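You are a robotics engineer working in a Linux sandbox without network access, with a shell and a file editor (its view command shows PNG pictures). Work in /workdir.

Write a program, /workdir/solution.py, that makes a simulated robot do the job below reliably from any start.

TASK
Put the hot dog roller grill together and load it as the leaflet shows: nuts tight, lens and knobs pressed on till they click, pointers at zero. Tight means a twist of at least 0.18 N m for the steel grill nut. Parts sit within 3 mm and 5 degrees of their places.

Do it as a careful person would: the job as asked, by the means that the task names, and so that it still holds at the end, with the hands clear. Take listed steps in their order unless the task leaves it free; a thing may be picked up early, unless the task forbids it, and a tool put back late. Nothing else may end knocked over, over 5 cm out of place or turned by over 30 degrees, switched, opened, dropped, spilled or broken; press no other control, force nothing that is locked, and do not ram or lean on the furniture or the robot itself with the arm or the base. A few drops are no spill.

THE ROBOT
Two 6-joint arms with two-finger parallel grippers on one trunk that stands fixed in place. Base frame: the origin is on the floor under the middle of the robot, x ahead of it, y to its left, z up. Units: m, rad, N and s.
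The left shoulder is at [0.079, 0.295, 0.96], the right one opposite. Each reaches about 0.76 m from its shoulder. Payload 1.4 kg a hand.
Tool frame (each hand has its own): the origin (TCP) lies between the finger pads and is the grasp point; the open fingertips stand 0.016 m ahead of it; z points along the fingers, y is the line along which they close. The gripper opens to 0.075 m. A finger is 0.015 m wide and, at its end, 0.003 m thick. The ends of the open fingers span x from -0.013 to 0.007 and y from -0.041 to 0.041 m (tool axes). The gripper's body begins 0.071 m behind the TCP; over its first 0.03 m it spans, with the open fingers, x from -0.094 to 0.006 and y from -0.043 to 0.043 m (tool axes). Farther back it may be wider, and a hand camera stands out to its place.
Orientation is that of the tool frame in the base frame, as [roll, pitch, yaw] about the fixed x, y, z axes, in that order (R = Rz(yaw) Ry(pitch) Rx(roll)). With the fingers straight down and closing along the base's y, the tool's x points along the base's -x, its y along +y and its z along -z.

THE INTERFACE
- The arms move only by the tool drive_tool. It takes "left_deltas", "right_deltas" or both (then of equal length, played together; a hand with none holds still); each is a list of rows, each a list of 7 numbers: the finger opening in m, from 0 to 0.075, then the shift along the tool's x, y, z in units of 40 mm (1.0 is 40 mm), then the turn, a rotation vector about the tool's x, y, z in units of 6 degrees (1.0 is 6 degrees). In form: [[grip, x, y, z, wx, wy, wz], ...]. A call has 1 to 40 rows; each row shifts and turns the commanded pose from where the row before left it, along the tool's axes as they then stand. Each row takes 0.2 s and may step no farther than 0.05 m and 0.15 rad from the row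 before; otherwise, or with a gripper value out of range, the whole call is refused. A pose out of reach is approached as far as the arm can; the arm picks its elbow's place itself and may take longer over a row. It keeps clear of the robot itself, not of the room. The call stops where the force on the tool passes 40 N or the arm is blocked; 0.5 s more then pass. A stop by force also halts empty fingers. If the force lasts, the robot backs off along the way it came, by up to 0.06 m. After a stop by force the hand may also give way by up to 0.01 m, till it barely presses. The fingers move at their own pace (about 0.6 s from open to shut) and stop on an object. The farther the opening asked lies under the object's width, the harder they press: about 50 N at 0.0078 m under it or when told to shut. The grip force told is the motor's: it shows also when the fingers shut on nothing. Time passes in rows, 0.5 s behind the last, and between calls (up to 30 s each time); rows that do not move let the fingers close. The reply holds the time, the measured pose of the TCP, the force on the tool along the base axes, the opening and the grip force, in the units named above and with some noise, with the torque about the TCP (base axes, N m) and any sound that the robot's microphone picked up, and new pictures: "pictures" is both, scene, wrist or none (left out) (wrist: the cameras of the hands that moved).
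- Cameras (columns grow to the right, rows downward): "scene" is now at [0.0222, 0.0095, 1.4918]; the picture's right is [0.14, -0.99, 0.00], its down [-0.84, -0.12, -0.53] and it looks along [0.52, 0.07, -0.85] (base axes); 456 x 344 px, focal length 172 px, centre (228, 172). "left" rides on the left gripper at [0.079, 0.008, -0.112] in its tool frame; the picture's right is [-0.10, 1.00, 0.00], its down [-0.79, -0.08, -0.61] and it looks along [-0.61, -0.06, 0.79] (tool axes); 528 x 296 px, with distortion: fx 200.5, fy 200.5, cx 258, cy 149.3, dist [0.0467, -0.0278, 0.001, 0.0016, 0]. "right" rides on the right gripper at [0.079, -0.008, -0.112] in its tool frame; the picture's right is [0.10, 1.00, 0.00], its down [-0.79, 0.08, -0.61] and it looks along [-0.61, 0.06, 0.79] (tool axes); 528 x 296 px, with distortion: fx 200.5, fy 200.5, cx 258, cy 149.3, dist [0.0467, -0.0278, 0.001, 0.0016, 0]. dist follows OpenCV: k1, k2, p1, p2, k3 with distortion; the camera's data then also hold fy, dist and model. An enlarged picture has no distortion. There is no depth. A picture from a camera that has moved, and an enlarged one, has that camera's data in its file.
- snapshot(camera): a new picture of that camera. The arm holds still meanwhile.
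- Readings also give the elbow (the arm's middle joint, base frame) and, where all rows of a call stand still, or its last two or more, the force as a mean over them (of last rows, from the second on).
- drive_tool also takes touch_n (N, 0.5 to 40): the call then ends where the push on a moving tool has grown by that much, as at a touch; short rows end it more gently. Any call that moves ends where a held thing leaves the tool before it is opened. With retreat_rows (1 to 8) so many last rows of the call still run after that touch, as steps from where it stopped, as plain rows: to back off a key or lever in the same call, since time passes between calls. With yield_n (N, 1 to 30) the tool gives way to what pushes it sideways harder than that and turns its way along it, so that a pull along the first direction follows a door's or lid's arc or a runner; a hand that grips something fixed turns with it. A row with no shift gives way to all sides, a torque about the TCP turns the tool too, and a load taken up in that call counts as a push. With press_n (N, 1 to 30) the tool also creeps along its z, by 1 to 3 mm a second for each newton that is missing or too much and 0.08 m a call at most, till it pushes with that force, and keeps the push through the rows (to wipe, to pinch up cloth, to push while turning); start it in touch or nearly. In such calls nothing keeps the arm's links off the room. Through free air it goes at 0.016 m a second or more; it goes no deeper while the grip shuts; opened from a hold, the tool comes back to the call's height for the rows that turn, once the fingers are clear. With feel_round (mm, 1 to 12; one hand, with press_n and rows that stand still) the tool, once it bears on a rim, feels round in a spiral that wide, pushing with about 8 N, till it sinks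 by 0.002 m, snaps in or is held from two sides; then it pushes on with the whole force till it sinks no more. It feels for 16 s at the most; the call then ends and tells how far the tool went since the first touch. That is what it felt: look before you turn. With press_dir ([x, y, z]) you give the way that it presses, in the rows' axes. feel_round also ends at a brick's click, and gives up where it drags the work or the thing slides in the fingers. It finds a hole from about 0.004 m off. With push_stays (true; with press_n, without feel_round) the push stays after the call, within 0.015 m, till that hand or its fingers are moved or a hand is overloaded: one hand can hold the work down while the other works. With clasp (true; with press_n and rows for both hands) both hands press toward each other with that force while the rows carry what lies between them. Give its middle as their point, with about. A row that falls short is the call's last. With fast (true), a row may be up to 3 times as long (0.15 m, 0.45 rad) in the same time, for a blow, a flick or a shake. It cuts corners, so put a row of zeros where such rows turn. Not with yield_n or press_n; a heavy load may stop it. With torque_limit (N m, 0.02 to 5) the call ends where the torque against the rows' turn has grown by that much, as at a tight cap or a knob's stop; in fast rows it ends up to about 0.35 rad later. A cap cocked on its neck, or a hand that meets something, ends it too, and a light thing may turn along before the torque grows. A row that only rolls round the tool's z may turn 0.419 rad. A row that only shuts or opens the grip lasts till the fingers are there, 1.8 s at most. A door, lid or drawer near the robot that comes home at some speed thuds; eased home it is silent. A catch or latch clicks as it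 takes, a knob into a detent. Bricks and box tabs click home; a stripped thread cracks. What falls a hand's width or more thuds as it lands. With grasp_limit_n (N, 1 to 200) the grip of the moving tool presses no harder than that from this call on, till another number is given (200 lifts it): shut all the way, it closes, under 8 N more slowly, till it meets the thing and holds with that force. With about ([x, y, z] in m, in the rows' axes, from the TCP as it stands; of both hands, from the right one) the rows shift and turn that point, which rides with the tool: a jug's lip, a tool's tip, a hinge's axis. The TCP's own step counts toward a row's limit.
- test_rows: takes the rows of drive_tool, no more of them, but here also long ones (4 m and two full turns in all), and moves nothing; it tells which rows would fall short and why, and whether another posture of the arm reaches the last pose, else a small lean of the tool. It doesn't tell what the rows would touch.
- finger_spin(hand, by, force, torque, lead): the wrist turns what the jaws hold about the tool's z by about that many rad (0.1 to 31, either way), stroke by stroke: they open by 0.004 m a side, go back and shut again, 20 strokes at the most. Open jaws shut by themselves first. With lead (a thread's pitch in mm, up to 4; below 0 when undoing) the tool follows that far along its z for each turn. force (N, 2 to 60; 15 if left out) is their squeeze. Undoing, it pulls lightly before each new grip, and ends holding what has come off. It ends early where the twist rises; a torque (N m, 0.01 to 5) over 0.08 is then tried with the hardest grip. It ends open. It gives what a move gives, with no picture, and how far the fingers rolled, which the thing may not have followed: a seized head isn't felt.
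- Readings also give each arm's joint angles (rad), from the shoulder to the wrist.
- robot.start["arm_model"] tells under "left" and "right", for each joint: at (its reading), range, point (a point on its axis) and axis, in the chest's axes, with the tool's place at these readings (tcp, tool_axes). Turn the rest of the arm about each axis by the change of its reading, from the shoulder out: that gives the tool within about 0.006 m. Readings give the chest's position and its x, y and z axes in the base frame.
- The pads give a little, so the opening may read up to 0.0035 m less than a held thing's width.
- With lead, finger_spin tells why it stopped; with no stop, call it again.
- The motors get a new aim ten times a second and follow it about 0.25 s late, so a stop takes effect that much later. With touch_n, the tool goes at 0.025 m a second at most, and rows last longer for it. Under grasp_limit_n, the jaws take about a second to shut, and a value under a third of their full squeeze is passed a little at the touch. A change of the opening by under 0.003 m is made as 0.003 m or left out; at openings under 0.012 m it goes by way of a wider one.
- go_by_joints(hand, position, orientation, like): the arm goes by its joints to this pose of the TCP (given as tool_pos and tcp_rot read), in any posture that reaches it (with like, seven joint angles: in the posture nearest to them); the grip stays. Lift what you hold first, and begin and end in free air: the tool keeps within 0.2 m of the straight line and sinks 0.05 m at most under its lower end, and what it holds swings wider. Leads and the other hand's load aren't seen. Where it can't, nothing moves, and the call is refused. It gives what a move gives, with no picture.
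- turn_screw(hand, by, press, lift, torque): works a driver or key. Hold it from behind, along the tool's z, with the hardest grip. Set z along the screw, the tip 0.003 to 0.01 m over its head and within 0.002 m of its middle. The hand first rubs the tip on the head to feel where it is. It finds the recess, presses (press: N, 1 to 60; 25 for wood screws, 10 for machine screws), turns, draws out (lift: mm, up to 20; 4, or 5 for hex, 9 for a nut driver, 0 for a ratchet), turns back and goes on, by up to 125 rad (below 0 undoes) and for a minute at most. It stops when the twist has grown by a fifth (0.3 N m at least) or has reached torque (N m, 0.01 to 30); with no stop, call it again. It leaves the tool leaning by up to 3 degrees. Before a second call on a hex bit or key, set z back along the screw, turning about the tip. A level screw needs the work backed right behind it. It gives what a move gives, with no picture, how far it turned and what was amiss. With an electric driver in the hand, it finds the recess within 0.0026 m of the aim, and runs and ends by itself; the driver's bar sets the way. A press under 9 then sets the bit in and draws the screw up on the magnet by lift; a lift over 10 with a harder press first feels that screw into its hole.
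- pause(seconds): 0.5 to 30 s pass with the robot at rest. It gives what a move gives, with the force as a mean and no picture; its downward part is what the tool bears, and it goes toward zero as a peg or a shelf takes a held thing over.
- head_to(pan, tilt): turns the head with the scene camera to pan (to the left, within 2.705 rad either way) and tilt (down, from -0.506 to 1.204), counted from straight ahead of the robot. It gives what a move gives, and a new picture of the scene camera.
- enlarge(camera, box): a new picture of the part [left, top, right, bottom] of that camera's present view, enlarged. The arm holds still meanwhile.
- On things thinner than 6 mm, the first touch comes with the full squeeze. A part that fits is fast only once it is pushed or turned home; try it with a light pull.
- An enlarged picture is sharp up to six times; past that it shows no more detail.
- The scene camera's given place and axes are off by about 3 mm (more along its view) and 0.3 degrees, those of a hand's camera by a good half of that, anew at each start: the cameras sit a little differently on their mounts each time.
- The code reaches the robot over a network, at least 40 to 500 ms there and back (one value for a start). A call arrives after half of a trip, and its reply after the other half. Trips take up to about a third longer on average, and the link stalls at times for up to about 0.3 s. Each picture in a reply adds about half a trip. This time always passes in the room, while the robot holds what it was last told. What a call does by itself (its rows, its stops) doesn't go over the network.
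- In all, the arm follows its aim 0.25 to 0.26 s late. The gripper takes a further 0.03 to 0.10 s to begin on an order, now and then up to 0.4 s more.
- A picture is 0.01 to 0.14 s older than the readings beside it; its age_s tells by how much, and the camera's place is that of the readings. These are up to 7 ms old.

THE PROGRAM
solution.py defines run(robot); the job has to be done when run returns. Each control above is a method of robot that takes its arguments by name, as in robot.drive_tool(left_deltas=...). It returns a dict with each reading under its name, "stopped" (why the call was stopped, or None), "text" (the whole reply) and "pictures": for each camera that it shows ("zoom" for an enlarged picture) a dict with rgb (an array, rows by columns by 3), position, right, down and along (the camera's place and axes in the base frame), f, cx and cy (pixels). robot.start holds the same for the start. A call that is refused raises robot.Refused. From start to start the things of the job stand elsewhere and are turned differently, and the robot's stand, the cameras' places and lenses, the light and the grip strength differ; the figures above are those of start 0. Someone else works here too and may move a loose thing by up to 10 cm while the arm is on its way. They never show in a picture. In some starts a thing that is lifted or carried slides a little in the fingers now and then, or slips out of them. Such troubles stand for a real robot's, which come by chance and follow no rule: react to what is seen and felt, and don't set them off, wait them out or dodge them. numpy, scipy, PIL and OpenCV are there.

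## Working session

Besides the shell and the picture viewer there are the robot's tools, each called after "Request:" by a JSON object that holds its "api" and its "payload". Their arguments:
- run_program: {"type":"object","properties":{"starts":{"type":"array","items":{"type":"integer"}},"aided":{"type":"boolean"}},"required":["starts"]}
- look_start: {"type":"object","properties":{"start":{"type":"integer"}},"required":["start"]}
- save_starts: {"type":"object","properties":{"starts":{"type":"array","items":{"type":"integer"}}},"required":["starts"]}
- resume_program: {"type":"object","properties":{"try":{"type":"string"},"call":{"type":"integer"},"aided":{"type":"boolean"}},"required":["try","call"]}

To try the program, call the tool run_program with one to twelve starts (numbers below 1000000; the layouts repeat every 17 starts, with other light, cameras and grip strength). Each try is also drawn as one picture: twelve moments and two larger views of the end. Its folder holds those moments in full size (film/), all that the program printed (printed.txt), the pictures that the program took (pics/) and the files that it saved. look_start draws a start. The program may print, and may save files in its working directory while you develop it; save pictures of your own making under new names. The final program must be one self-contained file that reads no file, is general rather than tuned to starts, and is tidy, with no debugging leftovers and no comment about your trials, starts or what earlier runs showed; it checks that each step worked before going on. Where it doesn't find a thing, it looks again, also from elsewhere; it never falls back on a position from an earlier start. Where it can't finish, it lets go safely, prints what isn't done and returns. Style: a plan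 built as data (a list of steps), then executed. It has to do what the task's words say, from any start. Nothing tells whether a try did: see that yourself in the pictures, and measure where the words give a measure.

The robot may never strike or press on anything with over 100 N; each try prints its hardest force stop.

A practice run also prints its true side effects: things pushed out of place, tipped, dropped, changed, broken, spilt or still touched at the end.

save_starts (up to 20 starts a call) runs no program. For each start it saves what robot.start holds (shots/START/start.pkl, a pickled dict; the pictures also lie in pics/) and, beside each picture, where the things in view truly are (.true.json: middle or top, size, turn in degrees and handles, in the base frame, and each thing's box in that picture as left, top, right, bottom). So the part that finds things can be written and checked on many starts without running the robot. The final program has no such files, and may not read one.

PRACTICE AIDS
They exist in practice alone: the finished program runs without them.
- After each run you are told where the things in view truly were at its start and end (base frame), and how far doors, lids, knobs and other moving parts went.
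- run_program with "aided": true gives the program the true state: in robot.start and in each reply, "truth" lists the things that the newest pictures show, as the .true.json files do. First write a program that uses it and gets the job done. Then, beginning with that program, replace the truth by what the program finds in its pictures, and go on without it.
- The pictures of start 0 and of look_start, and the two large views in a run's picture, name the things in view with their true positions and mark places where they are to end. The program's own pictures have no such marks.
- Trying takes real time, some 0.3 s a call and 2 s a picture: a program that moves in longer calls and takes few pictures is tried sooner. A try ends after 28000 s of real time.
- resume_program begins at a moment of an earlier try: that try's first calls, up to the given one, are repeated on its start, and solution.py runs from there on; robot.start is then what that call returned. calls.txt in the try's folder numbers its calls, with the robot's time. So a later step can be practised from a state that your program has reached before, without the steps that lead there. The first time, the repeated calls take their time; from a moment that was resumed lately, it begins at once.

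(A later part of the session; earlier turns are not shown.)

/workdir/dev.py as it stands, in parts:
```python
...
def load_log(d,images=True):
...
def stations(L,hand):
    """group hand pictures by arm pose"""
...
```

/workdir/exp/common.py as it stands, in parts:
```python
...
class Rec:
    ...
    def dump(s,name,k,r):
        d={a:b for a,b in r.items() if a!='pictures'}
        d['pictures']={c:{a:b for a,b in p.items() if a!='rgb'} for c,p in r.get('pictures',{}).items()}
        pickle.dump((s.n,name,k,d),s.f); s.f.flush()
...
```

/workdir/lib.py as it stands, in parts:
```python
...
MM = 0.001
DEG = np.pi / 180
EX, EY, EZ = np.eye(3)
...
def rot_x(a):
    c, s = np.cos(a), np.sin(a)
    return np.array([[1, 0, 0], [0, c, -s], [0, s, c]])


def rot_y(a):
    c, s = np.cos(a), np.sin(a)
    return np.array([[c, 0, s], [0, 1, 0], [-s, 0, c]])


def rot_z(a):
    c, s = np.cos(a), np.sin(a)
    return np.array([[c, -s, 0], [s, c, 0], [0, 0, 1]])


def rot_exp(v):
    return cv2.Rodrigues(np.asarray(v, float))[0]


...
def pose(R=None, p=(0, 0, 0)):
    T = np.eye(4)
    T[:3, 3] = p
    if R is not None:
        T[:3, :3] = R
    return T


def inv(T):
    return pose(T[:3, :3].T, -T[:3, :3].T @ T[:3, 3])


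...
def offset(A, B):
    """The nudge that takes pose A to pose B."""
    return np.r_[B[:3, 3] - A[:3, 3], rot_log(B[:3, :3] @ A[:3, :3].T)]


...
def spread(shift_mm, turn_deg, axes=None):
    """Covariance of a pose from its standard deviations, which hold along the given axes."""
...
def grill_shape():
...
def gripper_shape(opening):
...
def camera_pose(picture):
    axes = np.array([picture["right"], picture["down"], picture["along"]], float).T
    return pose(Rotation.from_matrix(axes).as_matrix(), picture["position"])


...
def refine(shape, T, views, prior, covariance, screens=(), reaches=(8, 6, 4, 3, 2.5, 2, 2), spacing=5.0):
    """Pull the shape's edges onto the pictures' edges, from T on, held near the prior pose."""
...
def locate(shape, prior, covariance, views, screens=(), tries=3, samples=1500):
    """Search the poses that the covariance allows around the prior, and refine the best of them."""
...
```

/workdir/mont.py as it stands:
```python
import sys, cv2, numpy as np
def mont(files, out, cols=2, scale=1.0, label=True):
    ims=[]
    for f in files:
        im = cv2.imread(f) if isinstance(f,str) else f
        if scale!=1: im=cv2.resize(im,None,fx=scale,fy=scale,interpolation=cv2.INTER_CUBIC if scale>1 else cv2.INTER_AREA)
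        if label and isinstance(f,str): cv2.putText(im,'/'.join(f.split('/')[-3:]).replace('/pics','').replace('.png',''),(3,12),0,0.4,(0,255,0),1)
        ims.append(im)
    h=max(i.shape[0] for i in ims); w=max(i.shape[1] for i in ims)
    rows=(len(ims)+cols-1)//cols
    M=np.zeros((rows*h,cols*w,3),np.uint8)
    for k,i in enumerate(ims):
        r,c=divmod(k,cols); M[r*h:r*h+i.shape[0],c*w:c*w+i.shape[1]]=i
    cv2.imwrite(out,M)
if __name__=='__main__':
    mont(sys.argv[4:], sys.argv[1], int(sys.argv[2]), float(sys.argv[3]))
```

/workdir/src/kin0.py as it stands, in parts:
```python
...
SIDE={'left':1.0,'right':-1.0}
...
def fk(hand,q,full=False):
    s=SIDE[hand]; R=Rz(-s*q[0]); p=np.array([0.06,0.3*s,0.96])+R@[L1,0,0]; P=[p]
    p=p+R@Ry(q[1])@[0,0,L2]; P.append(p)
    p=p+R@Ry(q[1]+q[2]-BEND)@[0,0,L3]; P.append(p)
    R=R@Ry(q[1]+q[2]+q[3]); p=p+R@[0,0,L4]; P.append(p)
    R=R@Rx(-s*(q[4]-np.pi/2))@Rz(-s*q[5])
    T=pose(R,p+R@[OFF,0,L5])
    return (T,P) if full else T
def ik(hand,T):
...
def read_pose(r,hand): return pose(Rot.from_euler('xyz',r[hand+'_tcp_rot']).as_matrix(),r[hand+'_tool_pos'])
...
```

Request:
{"api": "run_program", "payload": {"starts": [0,7,14], "aided": true}}

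```text
start 0: the program ran to its end; ended at 202 s after 83 calls; force stops 0; side effects: none; picture: runs/007_start0/film.png
truly, at the start (base frame, m): roller grill middle [0.57, 0.015, 0.795], turned -90.0 degrees; black drip pan middle [0.71, -0.352, 0.748], turned -79.0 degrees; grill roller middle [0.462, 0.427, 0.76], turned 2.0 degrees; grill roller middle [0.463, 0.377, 0.76], turned 2.0 degrees; grill roller middle [0.465, 0.327, 0.76], turned 2.0 degrees; grill roller middle [0.467, 0.277, 0.76], turned 2.0 degrees; grill roller middle [0.468, 0.226, 0.76], turned 2.0 degrees; axle cover middle [0.644, 0.315, 0.746], turned -6.0 degrees; axle cover middle [0.768, 0.318, 0.746], turned 57.0 degrees; splash guard middle [0.475, -0.403, 0.782], turned -7.0 degrees; smoked wiener middle [0.468, -0.173, 0.756], turned 0.0 degrees; smoked wiener middle [0.468, -0.223, 0.756], turned 0.0 degrees; smoked wiener middle [0.468, -0.277, 0.756], turned 0.0 degrees; smoked wiener middle [0.468, -0.323, 0.756], turned 0.0 degrees; steel grill nut middle [0.425, 0.138, 0.749], turned -26.0 degrees; grill knob middle [0.367, 0.066, 0.751], turned -109.0 degrees
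truly, at the end (base frame, m): roller grill middle [0.57, 0.015, 0.795], turned -90.0 degrees; black drip pan middle [0.71, -0.352, 0.748], turned -79.0 degrees; grill roller middle [0.462, 0.427, 0.76], turned 2.0 degrees; grill roller middle [0.463, 0.377, 0.76], turned 2.0 degrees; grill roller middle [0.465, 0.327, 0.76], turned 2.0 degrees; grill roller middle [0.467, 0.277, 0.76], turned 2.0 degrees; grill roller middle [0.468, 0.226, 0.76], turned 2.0 degrees; axle cover middle [0.644, 0.315, 0.746], turned -6.0 degrees; axle cover middle [0.768, 0.318, 0.746], turned 57.0 degrees; splash guard middle [0.475, -0.403, 0.782], turned -7.0 degrees; smoked wiener middle [0.468, -0.173, 0.756], turned 0.0 degrees; smoked wiener middle [0.468, -0.223, 0.756], turned 0.0 degrees; smoked wiener middle [0.468, -0.277, 0.756], turned 0.0 degrees; smoked wiener middle [0.468, -0.323, 0.756], turned 0.0 degrees; steel grill nut middle [0.425, 0.138, 0.749], turned -26.0 degrees; grill knob middle [0.367, 0.066, 0.751], turned -109.0 degrees
rt 235.19046568870544

start 7: the program ran to its end; ended at 194 s after 83 calls; force stops 0; side effects: none; picture: runs/007_start7/film.png
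truly, at the start (base frame, m): roller grill middle [0.57, 0.015, 0.795], turned -90.0 degrees; black drip pan middle [0.678, -0.287, 0.748], turned -165.0 degrees; grill roller middle [0.477, 0.396, 0.76], turned -1.0 degrees; grill roller middle [0.476, 0.346, 0.76], turned -1.0 degrees; grill roller middle [0.475, 0.296, 0.76], turned -1.0 degrees; grill roller middle [0.475, 0.246, 0.76], turned -1.0 degrees; grill roller middle [0.474, 0.194, 0.76], turned -1.0 degrees; axle cover middle [0.635, 0.252, 0.746], turned 9.0 degrees; axle cover middle [0.744, 0.392, 0.746], turned -163.0 degrees; splash guard middle [0.454, -0.39, 0.782], turned 4.0 degrees; smoked wiener middle [0.445, -0.169, 0.756], turned 0.0 degrees; smoked wiener middle [0.445, -0.219, 0.756], turned 0.0 degrees; smoked wiener middle [0.445, -0.272, 0.756], turned 0.0 degrees; smoked wiener middle [0.445, -0.319, 0.756], turned 0.0 degrees; steel grill nut middle [0.409, 0.143, 0.749], turned -99.0 degrees; grill knob middle [0.402, 0.078, 0.751], turned 98.0 degrees
truly, at the end (base frame, m): roller grill middle [0.57, 0.015, 0.795], turned -90.0 degrees; black drip pan middle [0.678, -0.287, 0.748], turned -165.0 degrees; grill roller middle [0.477, 0.396, 0.76], turned -1.0 degrees; grill roller middle [0.476, 0.346, 0.76], turned -1.0 degrees; grill roller middle [0.475, 0.296, 0.76], turned -1.0 degrees; grill roller middle [0.475, 0.246, 0.76], turned -1.0 degrees; grill roller middle [0.474, 0.194, 0.76], turned -1.0 degrees; axle cover middle [0.635, 0.252, 0.746], turned 9.0 degrees; axle cover middle [0.744, 0.392, 0.746], turned -163.0 degrees; splash guard middle [0.454, -0.39, 0.782], turned 4.0 degrees; smoked wiener middle [0.445, -0.169, 0.756], turned 0.0 degrees; smoked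 wiener middle [0.445, -0.219, 0.756], turned 0.0 degrees; smoked wiener middle [0.445, -0.272, 0.756], turned 0.0 degrees; smoked wiener middle [0.445, -0.319, 0.756], turned 0.0 degrees; steel grill nut middle [0.409, 0.143, 0.749], turned -99.0 degrees; grill knob middle [0.402, 0.078, 0.751], turned 98.0 degrees
rt 229.54354310035706

start 14: the program ran to its end; ended at 207 s after 83 calls; force stops 0; side effects: none; picture: runs/007_start14/film.png
truly, at the start (base frame, m): roller grill middle [0.57, 0.015, 0.795], turned -90.0 degrees; black drip pan middle [0.702, -0.302, 0.748], turned -61.0 degrees; grill roller middle [0.493, 0.412, 0.76], turned 1.0 degrees; grill roller middle [0.495, 0.362, 0.76], turned 1.0 degrees; grill roller middle [0.496, 0.312, 0.76], turned 1.0 degrees; grill roller middle [0.497, 0.262, 0.76], turned 1.0 degrees; grill roller middle [0.498, 0.211, 0.76], turned 1.0 degrees; axle cover middle [0.645, 0.28, 0.746], turned 4.0 degrees; axle cover middle [0.72, 0.344, 0.746], turned -168.0 degrees; splash guard middle [0.491, -0.392, 0.782], turned 3.0 degrees; smoked wiener middle [0.468, -0.174, 0.756], turned 0.0 degrees; smoked wiener middle [0.468, -0.224, 0.756], turned 0.0 degrees; smoked wiener middle [0.468, -0.277, 0.756], turned 0.0 degrees; smoked wiener middle [0.468, -0.324, 0.756], turned 0.0 degrees; steel grill nut middle [0.427, 0.134, 0.749], turned -52.0 degrees; grill knob middle [0.419, 0.033, 0.751], turned -168.0 degrees
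truly, at the end (base frame, m): roller grill middle [0.57, 0.015, 0.795], turned -90.0 degrees; black drip pan middle [0.702, -0.302, 0.748], turned -61.0 degrees; grill roller middle [0.493, 0.412, 0.76], turned 1.0 degrees; grill roller middle [0.495, 0.362, 0.76], turned 1.0 degrees; grill roller middle [0.496, 0.312, 0.76], turned 1.0 degrees; grill roller middle [0.497, 0.262, 0.76], turned 1.0 degrees; grill roller middle [0.498, 0.211, 0.76], turned 1.0 degrees; axle cover middle [0.645, 0.28, 0.746], turned 4.0 degrees; axle cover middle [0.72, 0.344, 0.746], turned -168.0 degrees; splash guard middle [0.491, -0.392, 0.782], turned 3.0 degrees; smoked wiener middle [0.468, -0.174, 0.756], turned 0.0 degrees; smoked wiener middle [0.468, -0.224, 0.756], turned 0.0 degrees; smoked wiener middle [0.468, -0.277, 0.756], turned 0.0 degrees; smoked wiener middle [0.468, -0.324, 0.756], turned 0.0 degrees; steel grill nut middle [0.427, 0.134, 0.749], turned -52.0 degrees; grill knob middle [0.419, 0.033, 0.751], turned -168.0 degrees
rt 235.33525681495667
```

```bash
cd /workdir; ls runs
```

```text
001_start0
003_start0
004_start0
005_start5
006_start10
007_start0
007_start14
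007_start7
```

```bash
cd /workdir; cat > armerr.py <<'EOF'
from dev import *
from lib import *
S=grill_shape(); G=pose(None,(.57,.015,.74)); out={}
for s in (0,7,14):
    L=load_log(f'/workdir/runs/007_start{s}')
    for h in ('left','right'):
        rows=[]
        for st in stations(L,h)[1:]:
            T=st['tool']; sc=[(gripper_shape(st['open']),T,2.5*MM)]; r=G[:3,3]-T[:3,3]
            A=np.eye(6); A[:3,3:]=-np.cross(np.eye(3),r).T*-1*-1
            A[:3,3:]=np.array([np.cross(e,r) for e in np.eye(3)]).T
            cov=A@spread(6,3)@A.T
            fit=locate(S,G,cov,st['views'],sc,4,3000)
            if fit.share<.6: fit=max(fit,locate(S,fit.T,cov,st['views'],sc,4,6000),key=lambda f:f.share)
            fit=refine(S,fit.T,st['views'],fit.T,cov*10,sc,(3,2,2,2))
            Tt=G@inv(fit.T)@T; rows.append(dict(q=st['q'],T=T,Tt=Tt,share=fit.share,n=fit.count,F=st['reply'][h+'_contact_force']))
        out[s,h]=rows; print(s,h,np.round([r['share'] for r in rows],2))
pickle.dump(out,open('armerr.pkl','wb'))
for r in out[0,'left']: print(r['q'].round(2),(offset(r['T'],r['Tt'])*[1e3,1e3,1e3,57.3,57.3,57.3]).round(2),round(r['share'],2))
EOF
time python3 armerr.py
```

```text
0 left [0.61 0.49 0.55 0.51 0.67 0.65 0.67 0.68 0.64 0.65 0.64 0.66 0.66 0.63 0.64 0.65 0.65 0.65 0.64 0.67 0.64 0.66 0.58 0.63 0.66 0.53 0.54 0.58 0.62 0.6  0.62 0.61 0.64 0.59 0.6  0.52 0.56 0.55]
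0 right [0.58 0.58 0.67 0.61 0.64 0.69 0.7  0.69 0.68 0.69 0.68 0.68 0.69 0.68 0.66 0.68 0.69 0.68 0.68 0.71 0.7  0.68 0.6  0.55 0.64 0.64 0.68 0.56 0.58 0.66 0.69 0.65 0.57 0.61 0.65 0.69 0.58 0.56]
7 left [0.57 0.44 0.5  0.49 0.59 0.54 0.56 0.54 0.56 0.54 0.53 0.53 0.58 0.54 0.56 0.55 0.54 0.56 0.56 0.55 0.56 0.54 0.52 0.56 0.55 0.48 0.45 0.5  0.56 0.51 0.56 0.55 0.6  0.54 0.56 0.5  0.53 0.49]
7 right [0.5  0.5  0.58 0.52 0.54 0.61 0.67 0.61 0.6  0.61 0.62 0.62 0.6  0.64 0.61 0.63 0.61 0.62 0.63 0.61 0.6  0.61 0.6  0.48 0.56 0.58 0.68 0.49 0.51 0.58 0.66 0.61 0.51 0.52 0.56 0.58 0.55 0.47]
14 left [0.58 0.42 0.53 0.52 0.64 0.61 0.59 0.63 0.62 0.64 0.63 0.6  0.6  0.62 0.61 0.61 0.62 0.62 0.61 0.6  0.61 0.61 0.62 0.62 0.62 0.55 0.49 0.57 0.61 0.53 0.58 0.6  0.63 0.56 0.59 0.49 0.55 0.56]
14 right [0.62 0.6  0.69 0.63 0.68 0.73 0.7  0.72 0.71 0.71 0.72 0.72 0.72 0.73 0.71 0.72 0.73 0.71 0.71 0.72 0.71 0.71 0.57 0.56 0.66 0.66 0.71 0.58 0.61 0.68 0.69 0.65 0.58 0.63 0.65 0.66 0.59 0.61]
[ 0.27  0.26  1.48  0.94  1.6  -0.37] [ 0.34  1.7   1.52  2.5   1.96 -0.38] 0.61
[ 0.48 -0.59  2.46  0.39  1.52 -0.55] [-0.06  9.24  3.39  3.05  1.82 -0.44] 0.49
[-0.1   0.48  1.45  1.09  0.83 -0.57] [-0.41 -1.54  1.29  2.31  1.83 -1.33] 0.55
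[ 0.11 -0.33  2.18  0.62  1.46  0.02] [-10.44  -0.92  -3.41   2.32   0.05   0.48] 0.51
[ 0.17  0.8   0.75  1.23  1.31 -0.43] [-1.01  0.84 -0.22  2.24  1.01  0.04] 0.67
[ 0.21  0.37  1.71  0.78  1.1  -1.71] [-1.55  3.19 -4.37  2.35  0.8  -0.09] 0.65
[ 0.24  0.37  1.71  0.78  1.1  -1.71] [-1.5   3.26 -4.91  2.46  0.59 -0.27] 0.67
[ 0.22  0.37  1.71  0.78  1.1  -1.72] [-2.75 -0.43 -4.48  2.45  0.48 -0.81] 0.68
[ 0.18  0.36  1.72  0.78  1.1  -1.72] [-3.6   0.35 -5.05  2.56  1.06 -0.59] 0.64
[ 0.21  0.37  1.72  0.78  1.1  -1.71] [-1.79  3.44 -4.28  2.42  0.66 -0.19] 0.65
[ 0.21  0.37  1.72  0.78  1.1  -1.69] [-1.63  2.98 -4.42  2.42  0.55 -0.33] 0.64
[ 0.21  0.36  1.72  0.78  1.1  -1.71] [-1.49  2.89 -4.64  2.36  0.62 -0.24] 0.66
[ 0.21  0.36  1.72  0.78  1.1  -1.74] [-1.97  2.3  -5.02  2.4   0.7  -0.2 ] 0.66
[ 0.21  0.36  1.72  0.78  1.1  -1.72] [-2.05  2.75 -4.45  2.44  0.56 -0.32] 0.63
[ 0.21  0.36  1.72  0.78  1.12 -1.72] [-2.1   1.86 -4.57  2.34  0.63 -0.4 ] 0.64
[ 0.21  0.37  1.72  0.78  1.1  -1.72] [-1.9   2.1  -4.89  2.56  0.63 -0.16] 0.65
[ 0.21  0.36  1.72  0.78  1.08 -1.72] [-1.65  2.71 -5.26  2.44  0.6  -0.28] 0.65
[ 0.21  0.36  1.72  0.78  1.09 -1.72] [-2.13  1.98 -4.57  2.39  0.58 -0.41] 0.65
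[ 0.21  0.36  1.72  0.81  1.09 -1.72] [-0.5   1.39 -3.7   2.32  0.24 -0.52] 0.64
[ 0.21  0.36  1.72  0.78  1.1  -1.72] [-2.15  1.77 -4.9   2.43  0.65 -0.4 ] 0.67
[ 0.21  0.36  1.72  0.76  1.1  -1.72] [-2.2   2.77 -4.67  2.43  0.56 -0.23] 0.64
[ 0.21  0.36  1.72  0.78  1.1  -1.72] [-2.16  1.83 -4.66  2.42  0.59 -0.41] 0.66
[ 0.5   0.39  1.51  0.8   1.26 -0.19] [ 2.74  4.32 -3.05  2.49  0.79 -0.66] 0.58
[ 0.3   0.85  0.78  1.28  0.89 -0.32] [ 0.19 -1.5  -3.7   2.5   0.28 -0.78] 0.63
[0.44 0.6  1.13 0.89 1.44 1.18] [ 2.61  0.35 -5.49  2.99  0.43 -0.2 ] 0.66
[1.12 0.43 1.31 0.97 2.21 0.87] [ 2.68  1.05 -5.31  2.7  -1.81  0.12] 0.53
[1.03 0.37 1.52 0.87 2.11 0.43] [ 3.87  0.72  1.    3.17  0.25 -0.31] 0.54
[0.98 0.88 0.78 1.32 2.33 0.91] [ 4.94 -1.25  1.32  3.59  0.53 -0.93] 0.58
[ 0.21  0.52  1.44  0.84  1.1  -0.94] [-1.13 -0.34 -3.84  2.6   1.37 -0.39] 0.62
[ 0.62  0.1   1.88  0.86  1.91 -0.85] [ 3.01  4.42  4.33  2.81  1.48 -0.76] 0.6
[0.76 0.38 1.58 1.03 2.32 0.57] [ 4.77  3.52  3.16  2.74  1.13 -0.87] 0.62
[ 0.5   0.27  1.94  0.14  1.51 -0.8 ] [-0.11  1.91 -5.58  2.56  1.32  0.28] 0.61
[0.4  0.76 0.94 0.91 1.53 1.41] [ 0.94 -1.27 -4.81  2.77  0.14 -0.4 ] 0.64
[ 0.22  0.61  1.1   1.28  1.1  -0.45] [-0.25  0.1   0.66  2.53  1.05 -0.67] 0.59
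[0.29 0.59 1.17 0.98 1.15 0.76] [ 1.83  0.06 -3.69  2.69  0.66 -0.56] 0.6
[ 0.93 -0.17  2.22  0.33  2.03  0.05] [ 4.43  1.67 -0.62  3.46  0.82  0.54] 0.52
[ 0.06  0.24  1.92  0.74  0.72 -0.79] [-2.9   0.98 -0.15  3.    1.32 -1.24] 0.56
[1.   0.38 1.58 0.77 2.12 0.86] [-0.84  1.82 -8.98  3.36 -2.45 -0.08] 0.55
real	2m24.008s
user	2m22.025s
sys	0m2.216s
```

```bash
cd /workdir; cat > armfit.py <<'EOF'
from dev import *
from lib import *
sys.path.insert(0,'src'); import kin0
D=pickle.load(open('armerr.pkl','rb'))
def axes(h,q):
    T,P=kin0.fk(h,q,True); s=kin0.SIDE[h]; R=rot_z(-s*q[0]); R5=R@rot_y(q[1]+q[2]+q[3])
    A=[-s*EZ,R[:,1],R[:,1],R[:,1],-s*R5[:,0],-s*T[:3,2]]; O=[np.array([.06,.3*s,.92]),P[0],P[1],P[2],P[3],P[3]]
    return T,np.array(A),np.array(O),P
def tw(a,o,p): return np.r_[np.cross(a,p-o)*1000*DEG,a]
def feats(h,q,which):
    T,A,O,P=axes(h,q); p=T[:3,3]; F={}
    F['off']=[tw(a,o,p) for a,o in zip(A,O)]
    F['base']=[tw(a,O[0],p) for a in (EX,EY)]+[np.r_[e,0,0,0] for e in np.eye(3)]
    F['tool']=[tw(T[:3,i],p,p) for i in range(3)]+[np.r_[T[:3,i],0,0,0] for i in range(3)]
    F['wrot']=[np.r_[0,0,0,e] for e in np.eye(3)]
    coms=[(1.5,(P[0]+P[1])/2,1),(1.0,(P[1]+P[2])/2,2),(.45,(P[2]+P[3])/2,3),(.4,P[3]+T[:3,2]*.03,4),(.7,P[3]+T[:3,2]*.08,5)]
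    tau=[sum(m*9.81*np.cross(c-O[j],-EZ)@A[j] for m,c,k in coms if k>=j) for j in range(6)]
    F['flex']=[tw(A[j],O[j],p)*tau[j] for j in (1,2,3,4)]
    F['play']=[tw(A[j],O[j],p)*np.tanh(tau[j]/0.1) for j in (3,4)]
    return np.array(sum((F[w] for w in which),[])).T
W=np.array([1,1,1,5,5,5])
for which in (['off'],['off','base'],['off','base','flex'],['off','base','flex','play'],['off','base','flex','play','tool'],['off','base','flex','play','tool','wrot']):
    print(which)
    for (s,h),rows in D.items():
        rows=rows[:6]+rows[22:]
        J=np.array([feats(h,r['q'],which) for r in rows]); y=np.array([offset(r['T'],r['Tt'])*[1e3,1e3,1e3,57.3,57.3,57.3] for r in rows])
        A=(J*W[:,None]).reshape(-1,J.shape[2]); x=np.linalg.solve(A.T@A+np.eye(A.shape[1])*0.03,A.T@(y*W).ravel()); e=y-J@x
        if len(which)in(4,6) or s==0: print(' ',s,h[0],e.std(0).round(2),x.round(1) if len(which) in (4,6) else '')
EOF
python3 armfit.py
```

```text
['off']
  0 l [3.4  2.42 3.2  0.3  0.81 0.37] 
  0 r [3.39 2.97 4.01 0.23 0.86 0.27] 
['off', 'base']
  0 l [2.78 2.23 2.39 0.3  0.81 0.37] 
  0 r [3.17 1.36 2.9  0.21 0.81 0.3 ] 
['off', 'base', 'flex']
  0 l [2.73 2.17 2.43 0.28 0.8  0.37] 
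  0 r [2.98 1.51 2.83 0.23 0.77 0.3 ] 
['off', 'base', 'flex', 'play']
  0 l [2.74 2.16 2.43 0.28 0.8  0.37] [ 0.4  0.9  2.3  5.5  1.5 -0.6  0.6 -0.3  4.2 -1.5  7.9 -0.  -0.3  0.8  0.4 -5.4 -0. ]
  0 r [3.04 1.64 2.89 0.23 0.73 0.28] [-0.6 -1.6 -0.   3.9  0.1 -2.1 -0.6  0.  13.2  2.8 -2.4  0.1  0.   0.7 -2.2 -0.   0.7]
  7 l [1.41 1.37 1.37 0.31 0.47 0.24] [ 0.4  1.2 -0.5  0.2  1.   0.2  0.5 -0.4  0.9  0.1  3.7 -0.   0.1 -0.2  0.1 -0.3  0.1]
  7 r [2.4  1.58 2.5  0.4  0.49 0.29] [-0.1 -1.7 -2.   1.1  1.   2.5 -0.7 -0.4  7.6  1.8  3.3  0.1  0.7 -0.3  0.4  0.4  0.1]
  14 l [1.96 2.22 2.27 0.28 0.68 0.3 ] [ 0.6  0.  -2.  -5.6  2.2 -0.5  0.  -0.  -7.6 -4.1  8.3  0.   0.5 -0.6  0.4  3.1  0.2]
  14 r [2.35 1.62 2.82 0.34 0.7  0.27] [-1.1 -2.8  1.4  1.3 -1.2 -2.8 -0.9  0.6  5.1  7.1  1.4  0.1 -0.   0.5 -2.1 -0.2  0.6]
['off', 'base', 'flex', 'play', 'tool']
  0 l [2.5  2.02 2.41 0.32 0.69 0.41] 
  0 r [2.39 1.94 2.37 0.27 0.63 0.28] 
['off', 'base', 'flex', 'play', 'tool', 'wrot']
  0 l [2.48 2.04 2.39 0.31 0.7  0.41] [ 0.2  0.3  1.   4.8  1.9 -0.2  0.9 -0.3  4.2 -3.8  7.2  0.  -0.1  0.7  0.7 -4.3 -0.2  0.6 -0.1  0.7  1.1 -0.7 -0.1 -0.4  0.3  0. ]
  0 r [2.35 1.97 2.36 0.26 0.63 0.29] [-0.6 -2.5  2.9  4.1 -0.1 -1.7 -0.8  0.8 16.9  6.  -9.1  0.1 -0.5  0.6 -3.   0.1  0.5  0.4  0.  -0.1  1.3 -2.1 -7.1 -0.2 -0.3  0.2]
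  7 l [1.22 1.33 1.22 0.3  0.4  0.24] [ 0.5  1.3 -1.2  0.2  1.4  0.   0.7 -0.9  0.4  0.5  4.2 -0.   0.2 -0.1  0.6 -0.1  0.1  0.4  0.2  0.1 -0.9 -0.2  2.  -0.7  0.1  0.4]
  7 r [1.94 1.73 2.28 0.4  0.43 0.31] [-0.6 -2.3 -1.   0.8  0.7  1.2 -0.7 -0.4  7.   6.2  2.7  0.1  0.6 -0.3  0.4  0.3  0.1 -0.1 -0.1  1.8  1.7 -0.8 -0.2 -0.7  0.   0.8]
  14 l [1.82 1.62 2.21 0.28 0.65 0.29] [ 0.7 -0.1 -2.7 -3.8  2.5 -0.1  0.4 -0.  -7.8 -2.7  5.8  0.   0.5 -0.6  1.3  2.2  0.   0.3  0.   0.5 -3.1 -0.6 -0.1 -0.6 -0.3  0.2]
  14 r [2.15 1.74 2.49 0.34 0.63 0.27] [-1.  -3.2  2.5  1.6 -1.3 -1.2 -0.9  1.1  7.8  6.5 -3.9  0.1 -0.3  0.4 -2.9 -0.1  0.6  0.4 -0.1 -1.3  0.5  0.1 -4.6 -0.2 -0.1  0.3]
```

```bash
cd /workdir; sed -i '/^W=np/,$d' armfit.py; cat >> armfit.py <<'EOF'
W=np.array([1,1,1,5,5,5])
if __name__=='__main__':
  for which in (['off','base'],['off','base','flex','tool']):
    print(which)
    for (s,h),rows in D.items():
        J=[];y=[]; st=np.zeros(6)
        for a,r in zip(rows,rows[1:]):
            dq=r['q']-a['q']; st=np.clip(st+dq/0.012,-1,1); F=feats(h,r['q'],which); J.append(np.c_[F,F[:,:6]*st]); y.append(offset(r['T'],r['Tt'])*[1e3,1e3,1e3,57.3,57.3,57.3])
        k=list(range(1,5))+list(range(21,37)); J=np.array(J)[k]; y=np.array(y)[k]
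        A=(J*W[:,None]).reshape(-1,J.shape[2]); x=np.linalg.solve(A.T@A+np.eye(A.shape[1])*0.03,A.T@(y*W).ravel()); e=y-J@x
        print(' ',s,h[0],e.std(0).round(2),x[:-6].round(1),x[-6:].round(2))
  for key in ((0,'right'),(14,'left')):
    for r in D[key][:6]+D[key][22:]:
        print(r['q'].round(2),np.degrees(kin0.ik(key[1],r['Tt'])-r['q']).round(1) if kin0.ik(key[1],r['Tt']) is not None else '', 'pitch %.0f'%(180-np.degrees(r['q'][1:4].sum())))
    print()
EOF
python3 armfit.py
```

```text
['off', 'base']
  0 l [2.8  1.47 2.17 0.28 0.78 0.3 ] [ 0.3  0.4  0.6  0.8  1.4 -0.8  0.7 -0.2  4.2 -3.   6.1] [-0.14 -0.01 -0.01 -0.14 -0.06 -0.24]
  0 r [3.42 1.18 3.02 0.21 0.75 0.24] [-0.7 -0.2  0.5  3.1  0.3 -2.3 -0.5  0.2 10.3  2.8  2.3] [-0.07  0.04  0.13  0.18 -0.04 -0.14]
  7 l [1.4  1.27 1.25 0.31 0.5  0.22] [ 0.4  0.6 -0.3  0.1  1.   0.2  0.6 -0.3  1.   0.2  2. ] [-0.11 -0.02  0.02 -0.04 -0.06 -0.01]
  7 r [2.48 1.24 2.89 0.3  0.54 0.22] [-0.   0.1  1.1  1.   1.   2.5 -0.7 -0.3  5.4 -0.1  5.3] [-0.03  0.1   0.11  0.14 -0.04 -0.01]
  14 l [1.96 1.85 2.12 0.36 0.67 0.27] [ 0.7  0.2  0.  -2.9  2.1 -0.4  0.5  0.6 -9.7 -1.6  9.9] [-0.08 -0.09 -0.08 -0.08  0.05  0.  ]
  14 r [2.63 1.44 2.93 0.23 0.79 0.22] [-1.  -0.7  1.4  0.3 -1.  -2.8 -0.6  0.6  2.5  5.6  6.9] [-0.08  0.09  0.2   0.24 -0.02  0.  ]
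['off', 'base', 'flex', 'tool']
  0 l [2.53 1.16 2.07 0.32 0.68 0.32] [ 0.  -0.4 -1.3  1.5  1.7 -0.1  0.5 -0.5  6.9 -6.4  1.6  0.1  0.3 -0.2  0.7  0.6  0.   0.8  1.3 -0.9 -2. ] [-0.14 -0.07 -0.12 -0.18  0.03 -0.26]
  0 r [2.24 1.75 2.25 0.25 0.66 0.22] [-0.7 -2.7  2.9  3.6  0.2 -2.1 -0.5  0.6 15.6  8.2 -7.3  0.1 -0.4  0.7 -1.   0.3  0.1 -0.2  2.5 -2.4 -6. ] [-0.12 -0.05  0.14  0.13 -0.08 -0.18]
  7 l [1.3  1.21 1.2  0.3  0.41 0.22] [ 0.3  1.5 -2.3  0.   1.1  0.1  0.4 -0.9 -0.8 -0.3  4.2 -0.   0.4 -0.3  0.9  0.4  0.2 -0.1 -0.4  0.1  2.3] [-0.09  0.03  0.04 -0.03  0.02 -0.03]
  7 r [1.82 1.65 2.37 0.32 0.46 0.23] [-0.2 -1.8 -1.2  1.4  1.   1.1 -0.6 -0.5  8.3  4.3  0.5  0.1  0.5 -0.2  0.1 -0.2  0.1  1.3  1.7 -0.3 -2.5] [-0.07 -0.01  0.12  0.08 -0.02 -0.03]
  14 l [1.86 1.15 2.1  0.31 0.63 0.21] [  0.6   0.9  -3.3  -2.3   2.3  -0.1   0.2  -0.3 -10.8  -1.1   8.3   0.    0.6  -0.4   1.3   0.4  -0.    0.3  -2.7  -0.3   1.8] [-0.08 -0.09 -0.15 -0.1   0.03 -0.  ]
  14 r [2.27 1.66 2.41 0.29 0.69 0.2 ] [-0.9 -2.7  2.3  1.4 -1.2 -1.3 -0.6  0.8  8.   6.1 -4.1  0.1 -0.3  0.4 -0.8  0.4  0.1 -1.5  0.9  0.3 -5.3] [-0.09 -0.04  0.14  0.13 -0.05 -0.02]
[0.29 0.32 1.8  0.68 1.1  0.48] [-1.   3.6 -5.   6.5  0.6 -2.7] pitch 20
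[0.81 0.34 1.78 0.54 1.68 1.58] [-1.7  2.4 -2.8  5.  -0.7 -3.5] pitch 28
[0.72 0.87 0.7  1.15 1.68 0.47] [ -1.    6.2 -10.6   8.8   0.1  -2.5] pitch 24
[0.94 0.48 1.18 1.19 1.76 1.54] [-1.8  3.8 -5.7  6.5 -0.6 -3.5] pitch 17
[ 0.54  0.46  1.65  0.41  1.2  -0.39] [-0.8  3.  -3.9  5.2  0.7 -2.3] pitch 36
[ 0.47  0.44  1.35  1.31  1.45 -1.03] [-0.7  2.6 -3.2  3.7  0.9 -2.2] pitch 3
[1.08 0.14 2.06 0.52 2.2  0.58] [ 0.   2.4  0.9  0.4  2.9 -2. ] pitch 24
[1.   0.49 1.19 1.24 1.88 1.59] [-1.7  3.3 -5.4  6.2 -0.6 -3.7] pitch 13
[ 0.94  0.59  1.22  1.18  2.   -0.27] [-1.7  2.7 -4.3  4.9  0.2 -3.2] pitch 9
[ 0.42  0.02  2.01  0.58  1.46 -1.6 ] [-0.7  2.7 -2.8  3.7  0.7 -2.4] pitch 31
[ 0.55  0.02  2.14  0.56  1.81 -1.39] [-1.6  2.5 -2.6  3.1  0.4 -3.4] pitch 24
[ 0.08  0.23  1.93  0.41  1.01 -0.34] [-0.6  1.  -1.1  3.3  0.9 -2.3] pitch 33
[0.77 0.22 1.79 0.59 1.52 0.15] [-1.5  2.9 -3.4  5.4  0.  -3. ] pitch 31
[0.66 0.39 1.62 0.62 1.83 0.55] [-1.1  2.8 -3.4  4.7 -0.3 -3.1] pitch 30
[ 0.51  0.4   1.35  0.96  1.98 -0.5 ] [-0.6  3.1 -4.7  5.   0.5 -2.4] pitch 25
[ 0.11  0.96  0.72  1.34  1.23 -0.51] [ -0.1   5.9 -10.6   8.    0.9  -1.8] pitch 7
[ 0.49 -0.41  2.26  0.61  1.8   0.45] [ 0.8 -0.4  2.1  0.9  2.3 -1.2] pitch 39
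[ 0.51  0.41  1.31  1.13  1.66 -0.  ] [-1.3  3.4 -5.2  5.8  0.6 -2.7] pitch 16
[ 0.28  0.46  1.64  0.46  0.89 -0.8 ] [-0.4  3.4 -4.4  5.1  0.8 -2.1] pitch 33
[ 0.7   0.82  0.97  1.26  1.8  -0.32] [-1.5  5.  -8.9  7.7  0.3 -3.2] pitch 5
[0.89 0.68 1.21 1.24 1.96 1.54] [-1.2  1.7 -1.9  3.5  0.7 -2.9] pitch 1
[ 0.74  0.21  1.54  1.28  1.6  -0.26] [-2.1  3.4 -4.8  5.8  0.3 -3.5] pitch 7

[ 0.27  0.27  1.47  0.94  1.6  -0.38] [ 1.9 -1.  -0.1 -0.8  2.9  0.3] pitch 27
[ 0.47 -0.59  2.45  0.4   1.51 -0.56] [ 4.5 -2.   1.4 -2.7  6.   2.2] pitch 50
[-0.09  0.48  1.46  1.09  0.83 -0.56] [ 0.8 -1.1 -0.  -0.5  2.5 -1.1] pitch 6
[ 0.11 -0.33  2.19  0.61  1.46  0.02] [ 1.1 -1.4 -0.4 -0.2  2.4  0. ] pitch 39
[ 0.18  0.78  0.78  1.22  1.32 -0.43] [ 1.3 -2.3  3.1 -3.1  2.9  0.4] pitch 20
[ 0.21  0.37  1.72  0.78  1.1  -1.71] [ 1.6 -2.6  3.  -3.2  3.2  0.5] pitch 16
[ 0.5   0.39  1.51  0.79  1.26 -0.19] [ 1.5 -0.3 -0.6 -0.8  2.7  0.4] pitch 25
[ 0.3   0.85  0.79  1.28  0.9  -0.32] [ 1.5 -2.9  4.9 -5.   2.9  0.7] pitch 13
[0.43 0.61 1.12 0.9  1.44 1.18] [ 1.3 -1.5  1.9 -2.6  3.1  0.2] pitch 29
[1.12 0.42 1.33 0.95 2.21 0.87] [ 1.3  2.1 -5.1  2.2  1.7  0.4] pitch 25
[1.03 0.38 1.5  0.87 2.1  0.43] [ 1.9  1.4 -3.3  1.4  2.1  0.9] pitch 22
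[0.98 0.9  0.75 1.34 2.33 0.92] [ 1.4  1.2 -2.7  0.3  1.8  0.3] pitch 9
[ 0.2   0.52  1.44  0.84  1.1  -0.94] [ 1.8 -1.4  1.4 -2.2  2.9  0.5] pitch 20
[ 0.62  0.1   1.87  0.85  1.91 -0.85] [ 1.6 -0.3 -1.4  0.7  1.9  0.3] pitch 18
[0.76 0.38 1.58 1.02 2.32 0.56] [ 1.2 -0.5 -0.3 -0.8  1.7  0.3] pitch 9
[ 0.49  0.27  1.94  0.15  1.51 -0.8 ] [ 1.7 -1.   0.6 -1.4  2.3  0.3] pitch 45
[0.4  0.76 0.94 0.92 1.53 1.42] [ 0.9 -3.2  5.2 -4.6  2.3 -0.1] pitch 30
[ 0.21  0.61  1.09  1.28  1.1  -0.45] [ 1.5 -1.1  0.8 -1.8  2.7  0.4] pitch 9
[0.28 0.59 1.18 0.97 1.16 0.76] [ 1.1 -1.7  2.5 -3.2  2.8  0.3] pitch 24
[ 0.93 -0.18  2.23  0.33  2.03  0.06] [ 1.9 -0.8 -0.5 -0.3  2.5  0.6] pitch 44
[ 0.07  0.24  1.93  0.73  0.72 -0.78] [ 1.6 -2.   0.4 -0.4  3.4 -0.1] pitch 14
[1.   0.38 1.58 0.76 2.12 0.86] [ 3.3 -1.1  3.2 -4.3  5.   1.3] pitch 24
```

```bash
cd /workdir; cat > armfit2.py <<'EOF'
from armfit import *
def loo(make,lam):
    res=[]
    for (s,h),rows in D.items():
        J=[];y=[]; st=np.zeros(6)
        for a,r in zip(rows,rows[1:]):
            dq=r['q']-a['q']; st=np.clip(st+dq/0.012,-1,1); J.append(make(h,r['q'],st)); y.append(offset(r['T'],r['Tt'])*[1e3,1e3,1e3,57.3,57.3,57.3])
        k=list(range(1,5))+list(range(21,37)); J=np.array(J)[k]; y=np.array(y)[k]; E=[]
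        for i in range(len(k)):
            m=np.arange(len(k))!=i; A=(J[m]*W[:,None]).reshape(-1,J.shape[2]); x=np.linalg.solve(A.T@A+np.eye(A.shape[1])*lam,A.T@(y[m]*W).ravel()); E.append(y[i]-J[i]@x)
        res.append(np.sqrt(np.mean(np.square(E),0)))
        if V: print('   ',s,h,res[-1].round(2),x.round(1))
    return np.mean(res,0).round(2)
V=False
def base(h,q,st): F=feats(h,q,['off','base']); return np.c_[F*np.r_[[2]*6,1,1,4,4,4],F[:,:6]*st*.15]
print('base',loo(base,1))
for k in (1,2,3,4):
    for a in (.5,2):
        print('sin',k,a,loo(lambda h,q,st: np.c_[base(h,q,st),feats(h,q,['off'])*np.sin(k*q)*a,feats(h,q,['off'])*np.cos(k*q)*a],1))
def link(h,q):
    T,A,O,P=axes(h,q); p=T[:3,3]; s=kin0.SIDE[h]; R=rot_z(-s*q[0]); Rs=[R,R@rot_y(q[1]),R@rot_y(q[1]+q[2]),R@rot_y(q[1:4].sum()),R@rot_y(q[1:4].sum())@rot_x(-s*(q[4]-np.pi/2)),T[:3,:3]]
    return np.array([c for Rk,o in zip(Rs,O) for i in range(3) for c in (tw(Rk[:,i],o,p)*.5,np.r_[Rk[:,i],0,0,0]*2)]).T
print('links',loo(lambda h,q,st: np.c_[base(h,q,st),link(h,q)],1))
print('links+flex',loo(lambda h,q,st: np.c_[base(h,q,st),link(h,q),feats(h,q,['flex','play'])*.5],1))
for j in range(6):
    print('j',j,loo(lambda h,q,st: np.c_[base(h,q,st),np.array([np.eye(6)*np.array([5,5,5,1,1,1])*f for f in (1,q[j])]).transpose(1,0,2).reshape(6,-1)],1))
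print('all lin',loo(lambda h,q,st: np.c_[base(h,q,st),np.array([np.eye(6)*np.array([5,5,5,1,1,1])*f for f in (1,*q)]).transpose(1,0,2).reshape(6,-1)],1))
print('joint lin',loo(lambda h,q,st: np.c_[base(h,q,st),np.concatenate([feats(h,q,['off'])*f*.7 for f in q],1)],1))
EOF
python3 armfit2.py
```

```text
base [2.85 1.61 2.84 0.33 0.77 0.28]
sin 1 0.5 [2.82 1.73 2.71 0.34 0.77 0.31]
sin 1 2 [2.86 1.88 2.81 0.37 0.76 0.32]
sin 2 0.5 [2.86 1.83 2.77 0.37 0.77 0.32]
sin 2 2 [2.88 1.89 2.82 0.38 0.77 0.32]
sin 3 0.5 [2.91 1.84 2.79 0.38 0.77 0.31]
sin 3 2 [2.93 1.86 2.81 0.39 0.78 0.31]
sin 4 0.5 [2.96 1.82 2.88 0.38 0.77 0.31]
sin 4 2 [2.97 1.84 2.89 0.38 0.78 0.31]
links [2.71 1.93 2.88 0.34 0.74 0.26]
links+flex [2.76 1.96 2.81 0.35 0.75 0.26]
j 0 [2.99 1.66 3.17 0.33 0.82 0.28]
j 1 [2.8  1.57 2.99 0.33 0.78 0.27]
j 2 [2.76 1.55 3.02 0.33 0.77 0.27]
j 3 [2.87 1.66 3.02 0.33 0.79 0.27]
j 4 [2.95 1.71 3.12 0.34 0.78 0.29]
j 5 [2.8  1.69 3.06 0.32 0.77 0.29]
all lin [2.77 1.81 3.47 0.33 0.87 0.3 ]
joint lin [2.79 1.9  2.91 0.37 0.78 0.28]
```

```bash
cd /workdir; cat > armfit3.py <<'EOF'
from armfit import *
for (s,h),rows in D.items():
    L=load_log(f'/workdir/runs/007_start{s}',False); cmd=kin0.read_pose(L[0][3],h); i=0
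    for n,name,k,r in L:
        for row in k.get(h+'_deltas',[]): cmd=cmd@pose(rot_exp(np.array(row[4:])*6*DEG),np.array(row[1:4])*.04)
        if n and h in r['pictures']:
            rows[i].update(qc=kin0.ik(h,cmd),qr=kin0.ik(h,rows[i]['T']),age=r['pictures'][h]['age_s'],M=r[h+'_moment'],cam=inv(rows[i]['T'])@camera_pose(r['pictures'][h])); i+=1
for key in ((0,'right'),):
    rows=D[key]; h=key[1]
    J=np.array([feats(h,r['q'],['off','base']) for r in rows]); y=np.array([offset(r['T'],r['Tt'])*[1e3,1e3,1e3,57.3,57.3,57.3] for r in rows])
    A=(J*W[:,None]).reshape(-1,J.shape[2]); x=np.linalg.solve(A.T@A+np.eye(A.shape[1])*0.1,A.T@(y*W).ravel()); e=y-J@x
    for i,r in enumerate(rows):
        Jq=J[i][:,:6]*W[:,None]; dj=np.linalg.solve(Jq.T@Jq+np.eye(6)*.3,Jq.T@(e[i]*W))
        print(i,'res',dj.round(1),'lag',np.degrees(r['qc']-r['qr']).round(1),'dq',(r['q']-rows[i-1]['q']).round(2),r['age'],np.round(r['F']),(r['cam'][:3,3]*1000).round(0)[0])
EOF
python3 armfit3.py | sed 's/  */ /g'
```

```text
0 res [-0.4 1.1 -1.6 1.8 -0.4 -0.3] lag [-0. 0.8 -0.7 -0.1 -0.2 -0.3] dq [-0.45 0.11 0.26 -0.6 -0.51 0.74] 0.089 [ 1. -1. -0.] 79.0
1 res [-0.2 0.2 -0.5 1.1 -0.9 -0.3] lag [ 0.2 0.4 -0. -0.6 0.3 0.3] dq [ 0.52 0.02 -0.02 -0.14 0.58 1.09] 0.12 [1. 1. 0.] 80.0
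2 res [ 0. 0.2 -0.2 0.6 -0.4 0.3] lag [-0.2 0.7 -0.8 0.5 0.1 -0.2] dq [-0.09 0.53 -1.08 0.61 -0. -1.11] 0.118 [-0. -0. -0.] 79.0
3 res [-0.4 0.9 -2.1 2. -0.9 -0.5] lag [ 0.1 -0.8 1.1 -0.5 0.2 0.1] dq [ 0.22 -0.39 0.49 0.04 0.08 1.07] 0.092 [ 1. 2. -0.] 80.0
4 res [ 0.2 0.6 -0.5 0.4 0.3 0.6] lag [-0.2 -0.5 0.9 -0.8 -0.1 -0.2] dq [-0.4 -0.02 0.46 -0.78 -0.55 -1.93] 0.117 [-0. 1. 0.] 79.0
5 res [ 0.1 -0.3 0.6 -0.9 -0.1 0.2] lag [-0.4 -0.1 -0.4 0.2 0.1 -0.4] dq [-0.07 -0.02 -0.29 0.9 0.25 -0.65] 0.116 [1. 1. 0.] 78.0
6 res [-0.3 -0.4 0.5 -0.6 0.1 -0. ] lag [ 0.2 -0.2 -0.2 0.1 0.3 -0.3] dq [ 0.02 0. -0.01 0. -0. 0. ] 0.122 [-1. 1. -0.] 78.0
7 res [ 0.3 -0.5 0.9 -1. 0.2 0.1] lag [-0.3 -0.1 -0. -0.2 0.2 -0.2] dq [-0.02 0. -0. 0.01 0. -0.01] 0.105 [-2. -1. -1.] 78.0
8 res [ 0. 0.8 -1.5 1. -0. -0.5] lag [-0.1 -0. -0. -0.1 0.2 0. ] dq [-0.03 -0. 0. -0. 0. -0. ] 0.121 [1. 1. 0.] 78.0
9 res [-0.1 -0.7 1.1 -1. 0.3 0.2] lag [ 0.3 -0.1 0.1 -0.2 0.2 0. ] dq [ 0.02 0. 0. -0. 0. 0. ] 0.117 [ 1. -0. 0.] 78.0
10 res [-0. -0.8 1.1 -1. 0.3 0.1] lag [ 0.3 -0. -0.2 0. 0.2 0.6] dq [ 0. 0. 0. 0. -0. 0.02] 0.099 [ 0. -0. -0.] 78.0
11 res [-0.4 0.8 -1.6 1.1 0. -0.4] lag [ 0.2 -0.1 -0. 0. 0.2 0.1] dq [ 0. 0. 0. -0. 0. -0.02] 0.105 [1. 0. 0.] 78.0
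12 res [-0.5 0.9 -1.8 1.2 -0. -0.5] lag [ 0.2 -0.1 -0.1 0.1 0.2 -0.2] dq [ 0. 0. 0. 0. 0. -0.03] 0.121 [-1. -0. -1.] 78.0
13 res [-0.2 -0.7 0.8 -0.7 0.1 0. ] lag [ 0.2 -0.1 -0.1 0. 0.2 0.3] dq [ 0. 0. -0. 0. 0. 0.02] 0.118 [-0. -0. -0.] 78.0
14 res [ 0.3 -0.5 1. -1.2 0.3 0.4] lag [ 0.3 -0.1 0. -0.1 0.5 0.1] dq [-0. 0. -0. 0. 0.02 0. ] 0.09 [-2. -1. -1.] 78.0
15 res [-0.1 -0.3 0.5 -0.8 0.3 0.2] lag [ 0.2 -0.1 0.2 -0.2 -0.2 0.1] dq [ 0. 0. -0. 0. -0.02 0. ] 0.12 [-1. -0. -0.] 78.0
16 res [ 0.2 -0.7 1.2 -1.1 0.6 0.3] lag [ 0.1 -0. 0.2 -0.1 -0.3 0. ] dq [ 0. -0. 0. -0. -0.03 0. ] 0.092 [2. 1. 1.] 78.0
17 res [ 0.1 -0.7 1.1 -1. -0.1 0.2] lag [ 0.1 -0.2 0.2 -0.2 0.2 0.1] dq [ 0. 0. 0. 0. 0.02 -0. ] 0.108 [-2. -1. -1.] 78.0
18 res [ 0. -0.4 0.7 -0.9 0.2 0.1] lag [ 0.1 -0.1 0.1 0.1 0.4 0.1] dq [ 0. 0. 0. 0.03 -0. 0. ] 0.104 [ 1. 0. -0.] 78.0
19 res [-0.1 -0.1 0.1 -0.3 -0. -0.2] lag [ 0.2 -0. 0.1 -0.4 -0. 0.1] dq [-0. 0. 0. -0.02 0. 0. ] 0.12 [-0. -0. -1.] 78.0
20 res [-0.1 -0.2 0.3 -0.4 0. 0. ] lag [ 0.1 -0.1 0.2 -0.4 -0.1 0. ] dq [ 0. 0. 0. -0.03 0. 0. ] 0.116 [1. 0. 0.] 78.0
21 res [-0.2 0.8 -1.8 1. 0. -0.6] lag [ 0.2 -0.1 -0.2 0.4 0.1 -0. ] dq [-0. 0. 0. 0.02 -0. 0. ] 0.112 [-2. -1. -0.] 78.0
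22 res [ 2. 1. 1.5 -1.6 3.1 1.9] lag [ 0.1 -0.3 0.2 -0.5 0.3 0.1] dq [ 0.62 -0.3 0.71 -0.79 0.76 1.62] 0.115 [0. 1. 0.] 79.0
23 res [-0.2 0.7 -2.1 2. -0.9 -0.5] lag [-0.3 0.5 -0.4 0.2 -0.2 0.3] dq [-0.08 0.35 -0.87 0.72 -0.32 1.01] 0.09 [-1. -2. -0.] 80.0
24 res [-0.2 0.4 -1.2 0.9 -0.2 -0. ] lag [-0.3 0.4 0.1 -0.2 0.1 -0.4] dq [-0.06 0.1 0.03 -0.06 0.11 -1.86] 0.092 [-1. -1. 0.] 79.0
25 res [ 0.2 0.1 -0.2 -0.1 0.1 0.4] lag [-0.2 -0.2 0.6 -0.8 -0.4 -0.4] dq [-0.52 -0.57 0.79 -0.6 -0.53 -1.33] 0.121 [ 0. 1. -0.] 78.0
26 res [-0.3 0.2 -0.4 -0.2 -0.3 -0.5] lag [ 0.4 -0.2 0.4 -0.2 0.5 0.5] dq [ 0.13 -0. 0.13 -0.01 0.34 0.21] 0.092 [1. 1. 0.] 78.0
27 res [-0.3 -1.2 1.8 -1. -0.2 -0.1] lag [-0.1 0.7 -0.5 -0.5 -0.4 0.6] dq [-0.48 0.21 -0.21 -0.16 -0.79 1.05] 0.122 [-2. 0. -0.] 79.0
28 res [-0.1 0.5 -1.1 1.4 -0.1 0.1] lag [ 0.4 -0.8 0.2 -0. 0.5 0.1] dq [ 0.69 -0. -0.14 0.18 0.51 0.49] 0.089 [-1. -0. -0.] 79.0
29 res [ 0. 0.3 -0.6 0.8 -0.7 -0.2] lag [-0.1 0.4 -0.4 0.4 0.3 0.2] dq [-0.11 0.16 -0.18 0.03 0.3 0.4 ] 0.102 [ 1. 1. -0.] 80.0
30 res [ 0.2 0.1 -0.8 0.7 -0.1 0.2] lag [-0.1 -0.1 -0. 0.1 0.3 -0.3] dq [-0.15 0.02 -0.27 0.33 0.16 -1.04] 0.1 [0. 1. 0.] 79.0
31 res [ 0.2 -0.1 0.9 -0.7 -0.2 0.1] lag [ 0. 1.2 -2.5 1.2 -0.1 0.2] dq [-0.4 0.56 -0.62 0.38 -0.75 -0.02] 0.101 [-4. -1. -2.] 79.0
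32 res [ 2. -3. 3.2 -1. 2. 1.7] lag [ 0.4 -0.2 0.2 -0.5 0.5 0.2] dq [ 0.38 -1.37 1.54 -0.73 0.57 0.96] 0.095 [2. 0. 1.] 79.0
33 res [-0.4 0.4 -1.2 1.1 -0.3 -0.2] lag [ 0.3 0.4 0.1 -0.2 0. -0.2] dq [ 0.02 0.82 -0.96 0.53 -0.15 -0.45] 0.104 [-2. -0. -1.] 79.0
34 res [ 0.2 0.7 -0.4 -0.4 0.1 0.7] lag [-0.1 0.3 0.6 -1.1 -0.3 -0.1] dq [-0.23 0.05 0.33 -0.67 -0.76 -0.8 ] 0.105 [-1. -1. -0.] 79.0
35 res [-0.4 1. -2.2 1.4 -0.5 -0.4] lag [ 0.2 0.7 -0.8 0.5 0.4 0.3] dq [ 0.41 0.36 -0.67 0.8 0.9 0.47] 0.104 [-0. -2. -0.] 79.0
36 res [ 0.2 -0.4 0.9 -0.5 -0. 0. ] lag [ 0.3 -0.1 0. 0. 0.5 0.5] dq [ 0.19 -0.13 0.24 -0.03 0.17 1.86] 0.096 [ 0. 1. -0.] 80.0
37 res [-0.6 0.9 -2. 1.7 -0.4 -0.6] lag [ 0.1 -0.3 0.2 0. 0.1 -0.3] dq [-0.15 -0.47 0.33 0.04 -0.36 -1.8 ] 0.121 [-0. -1. -1.] 78.0
```

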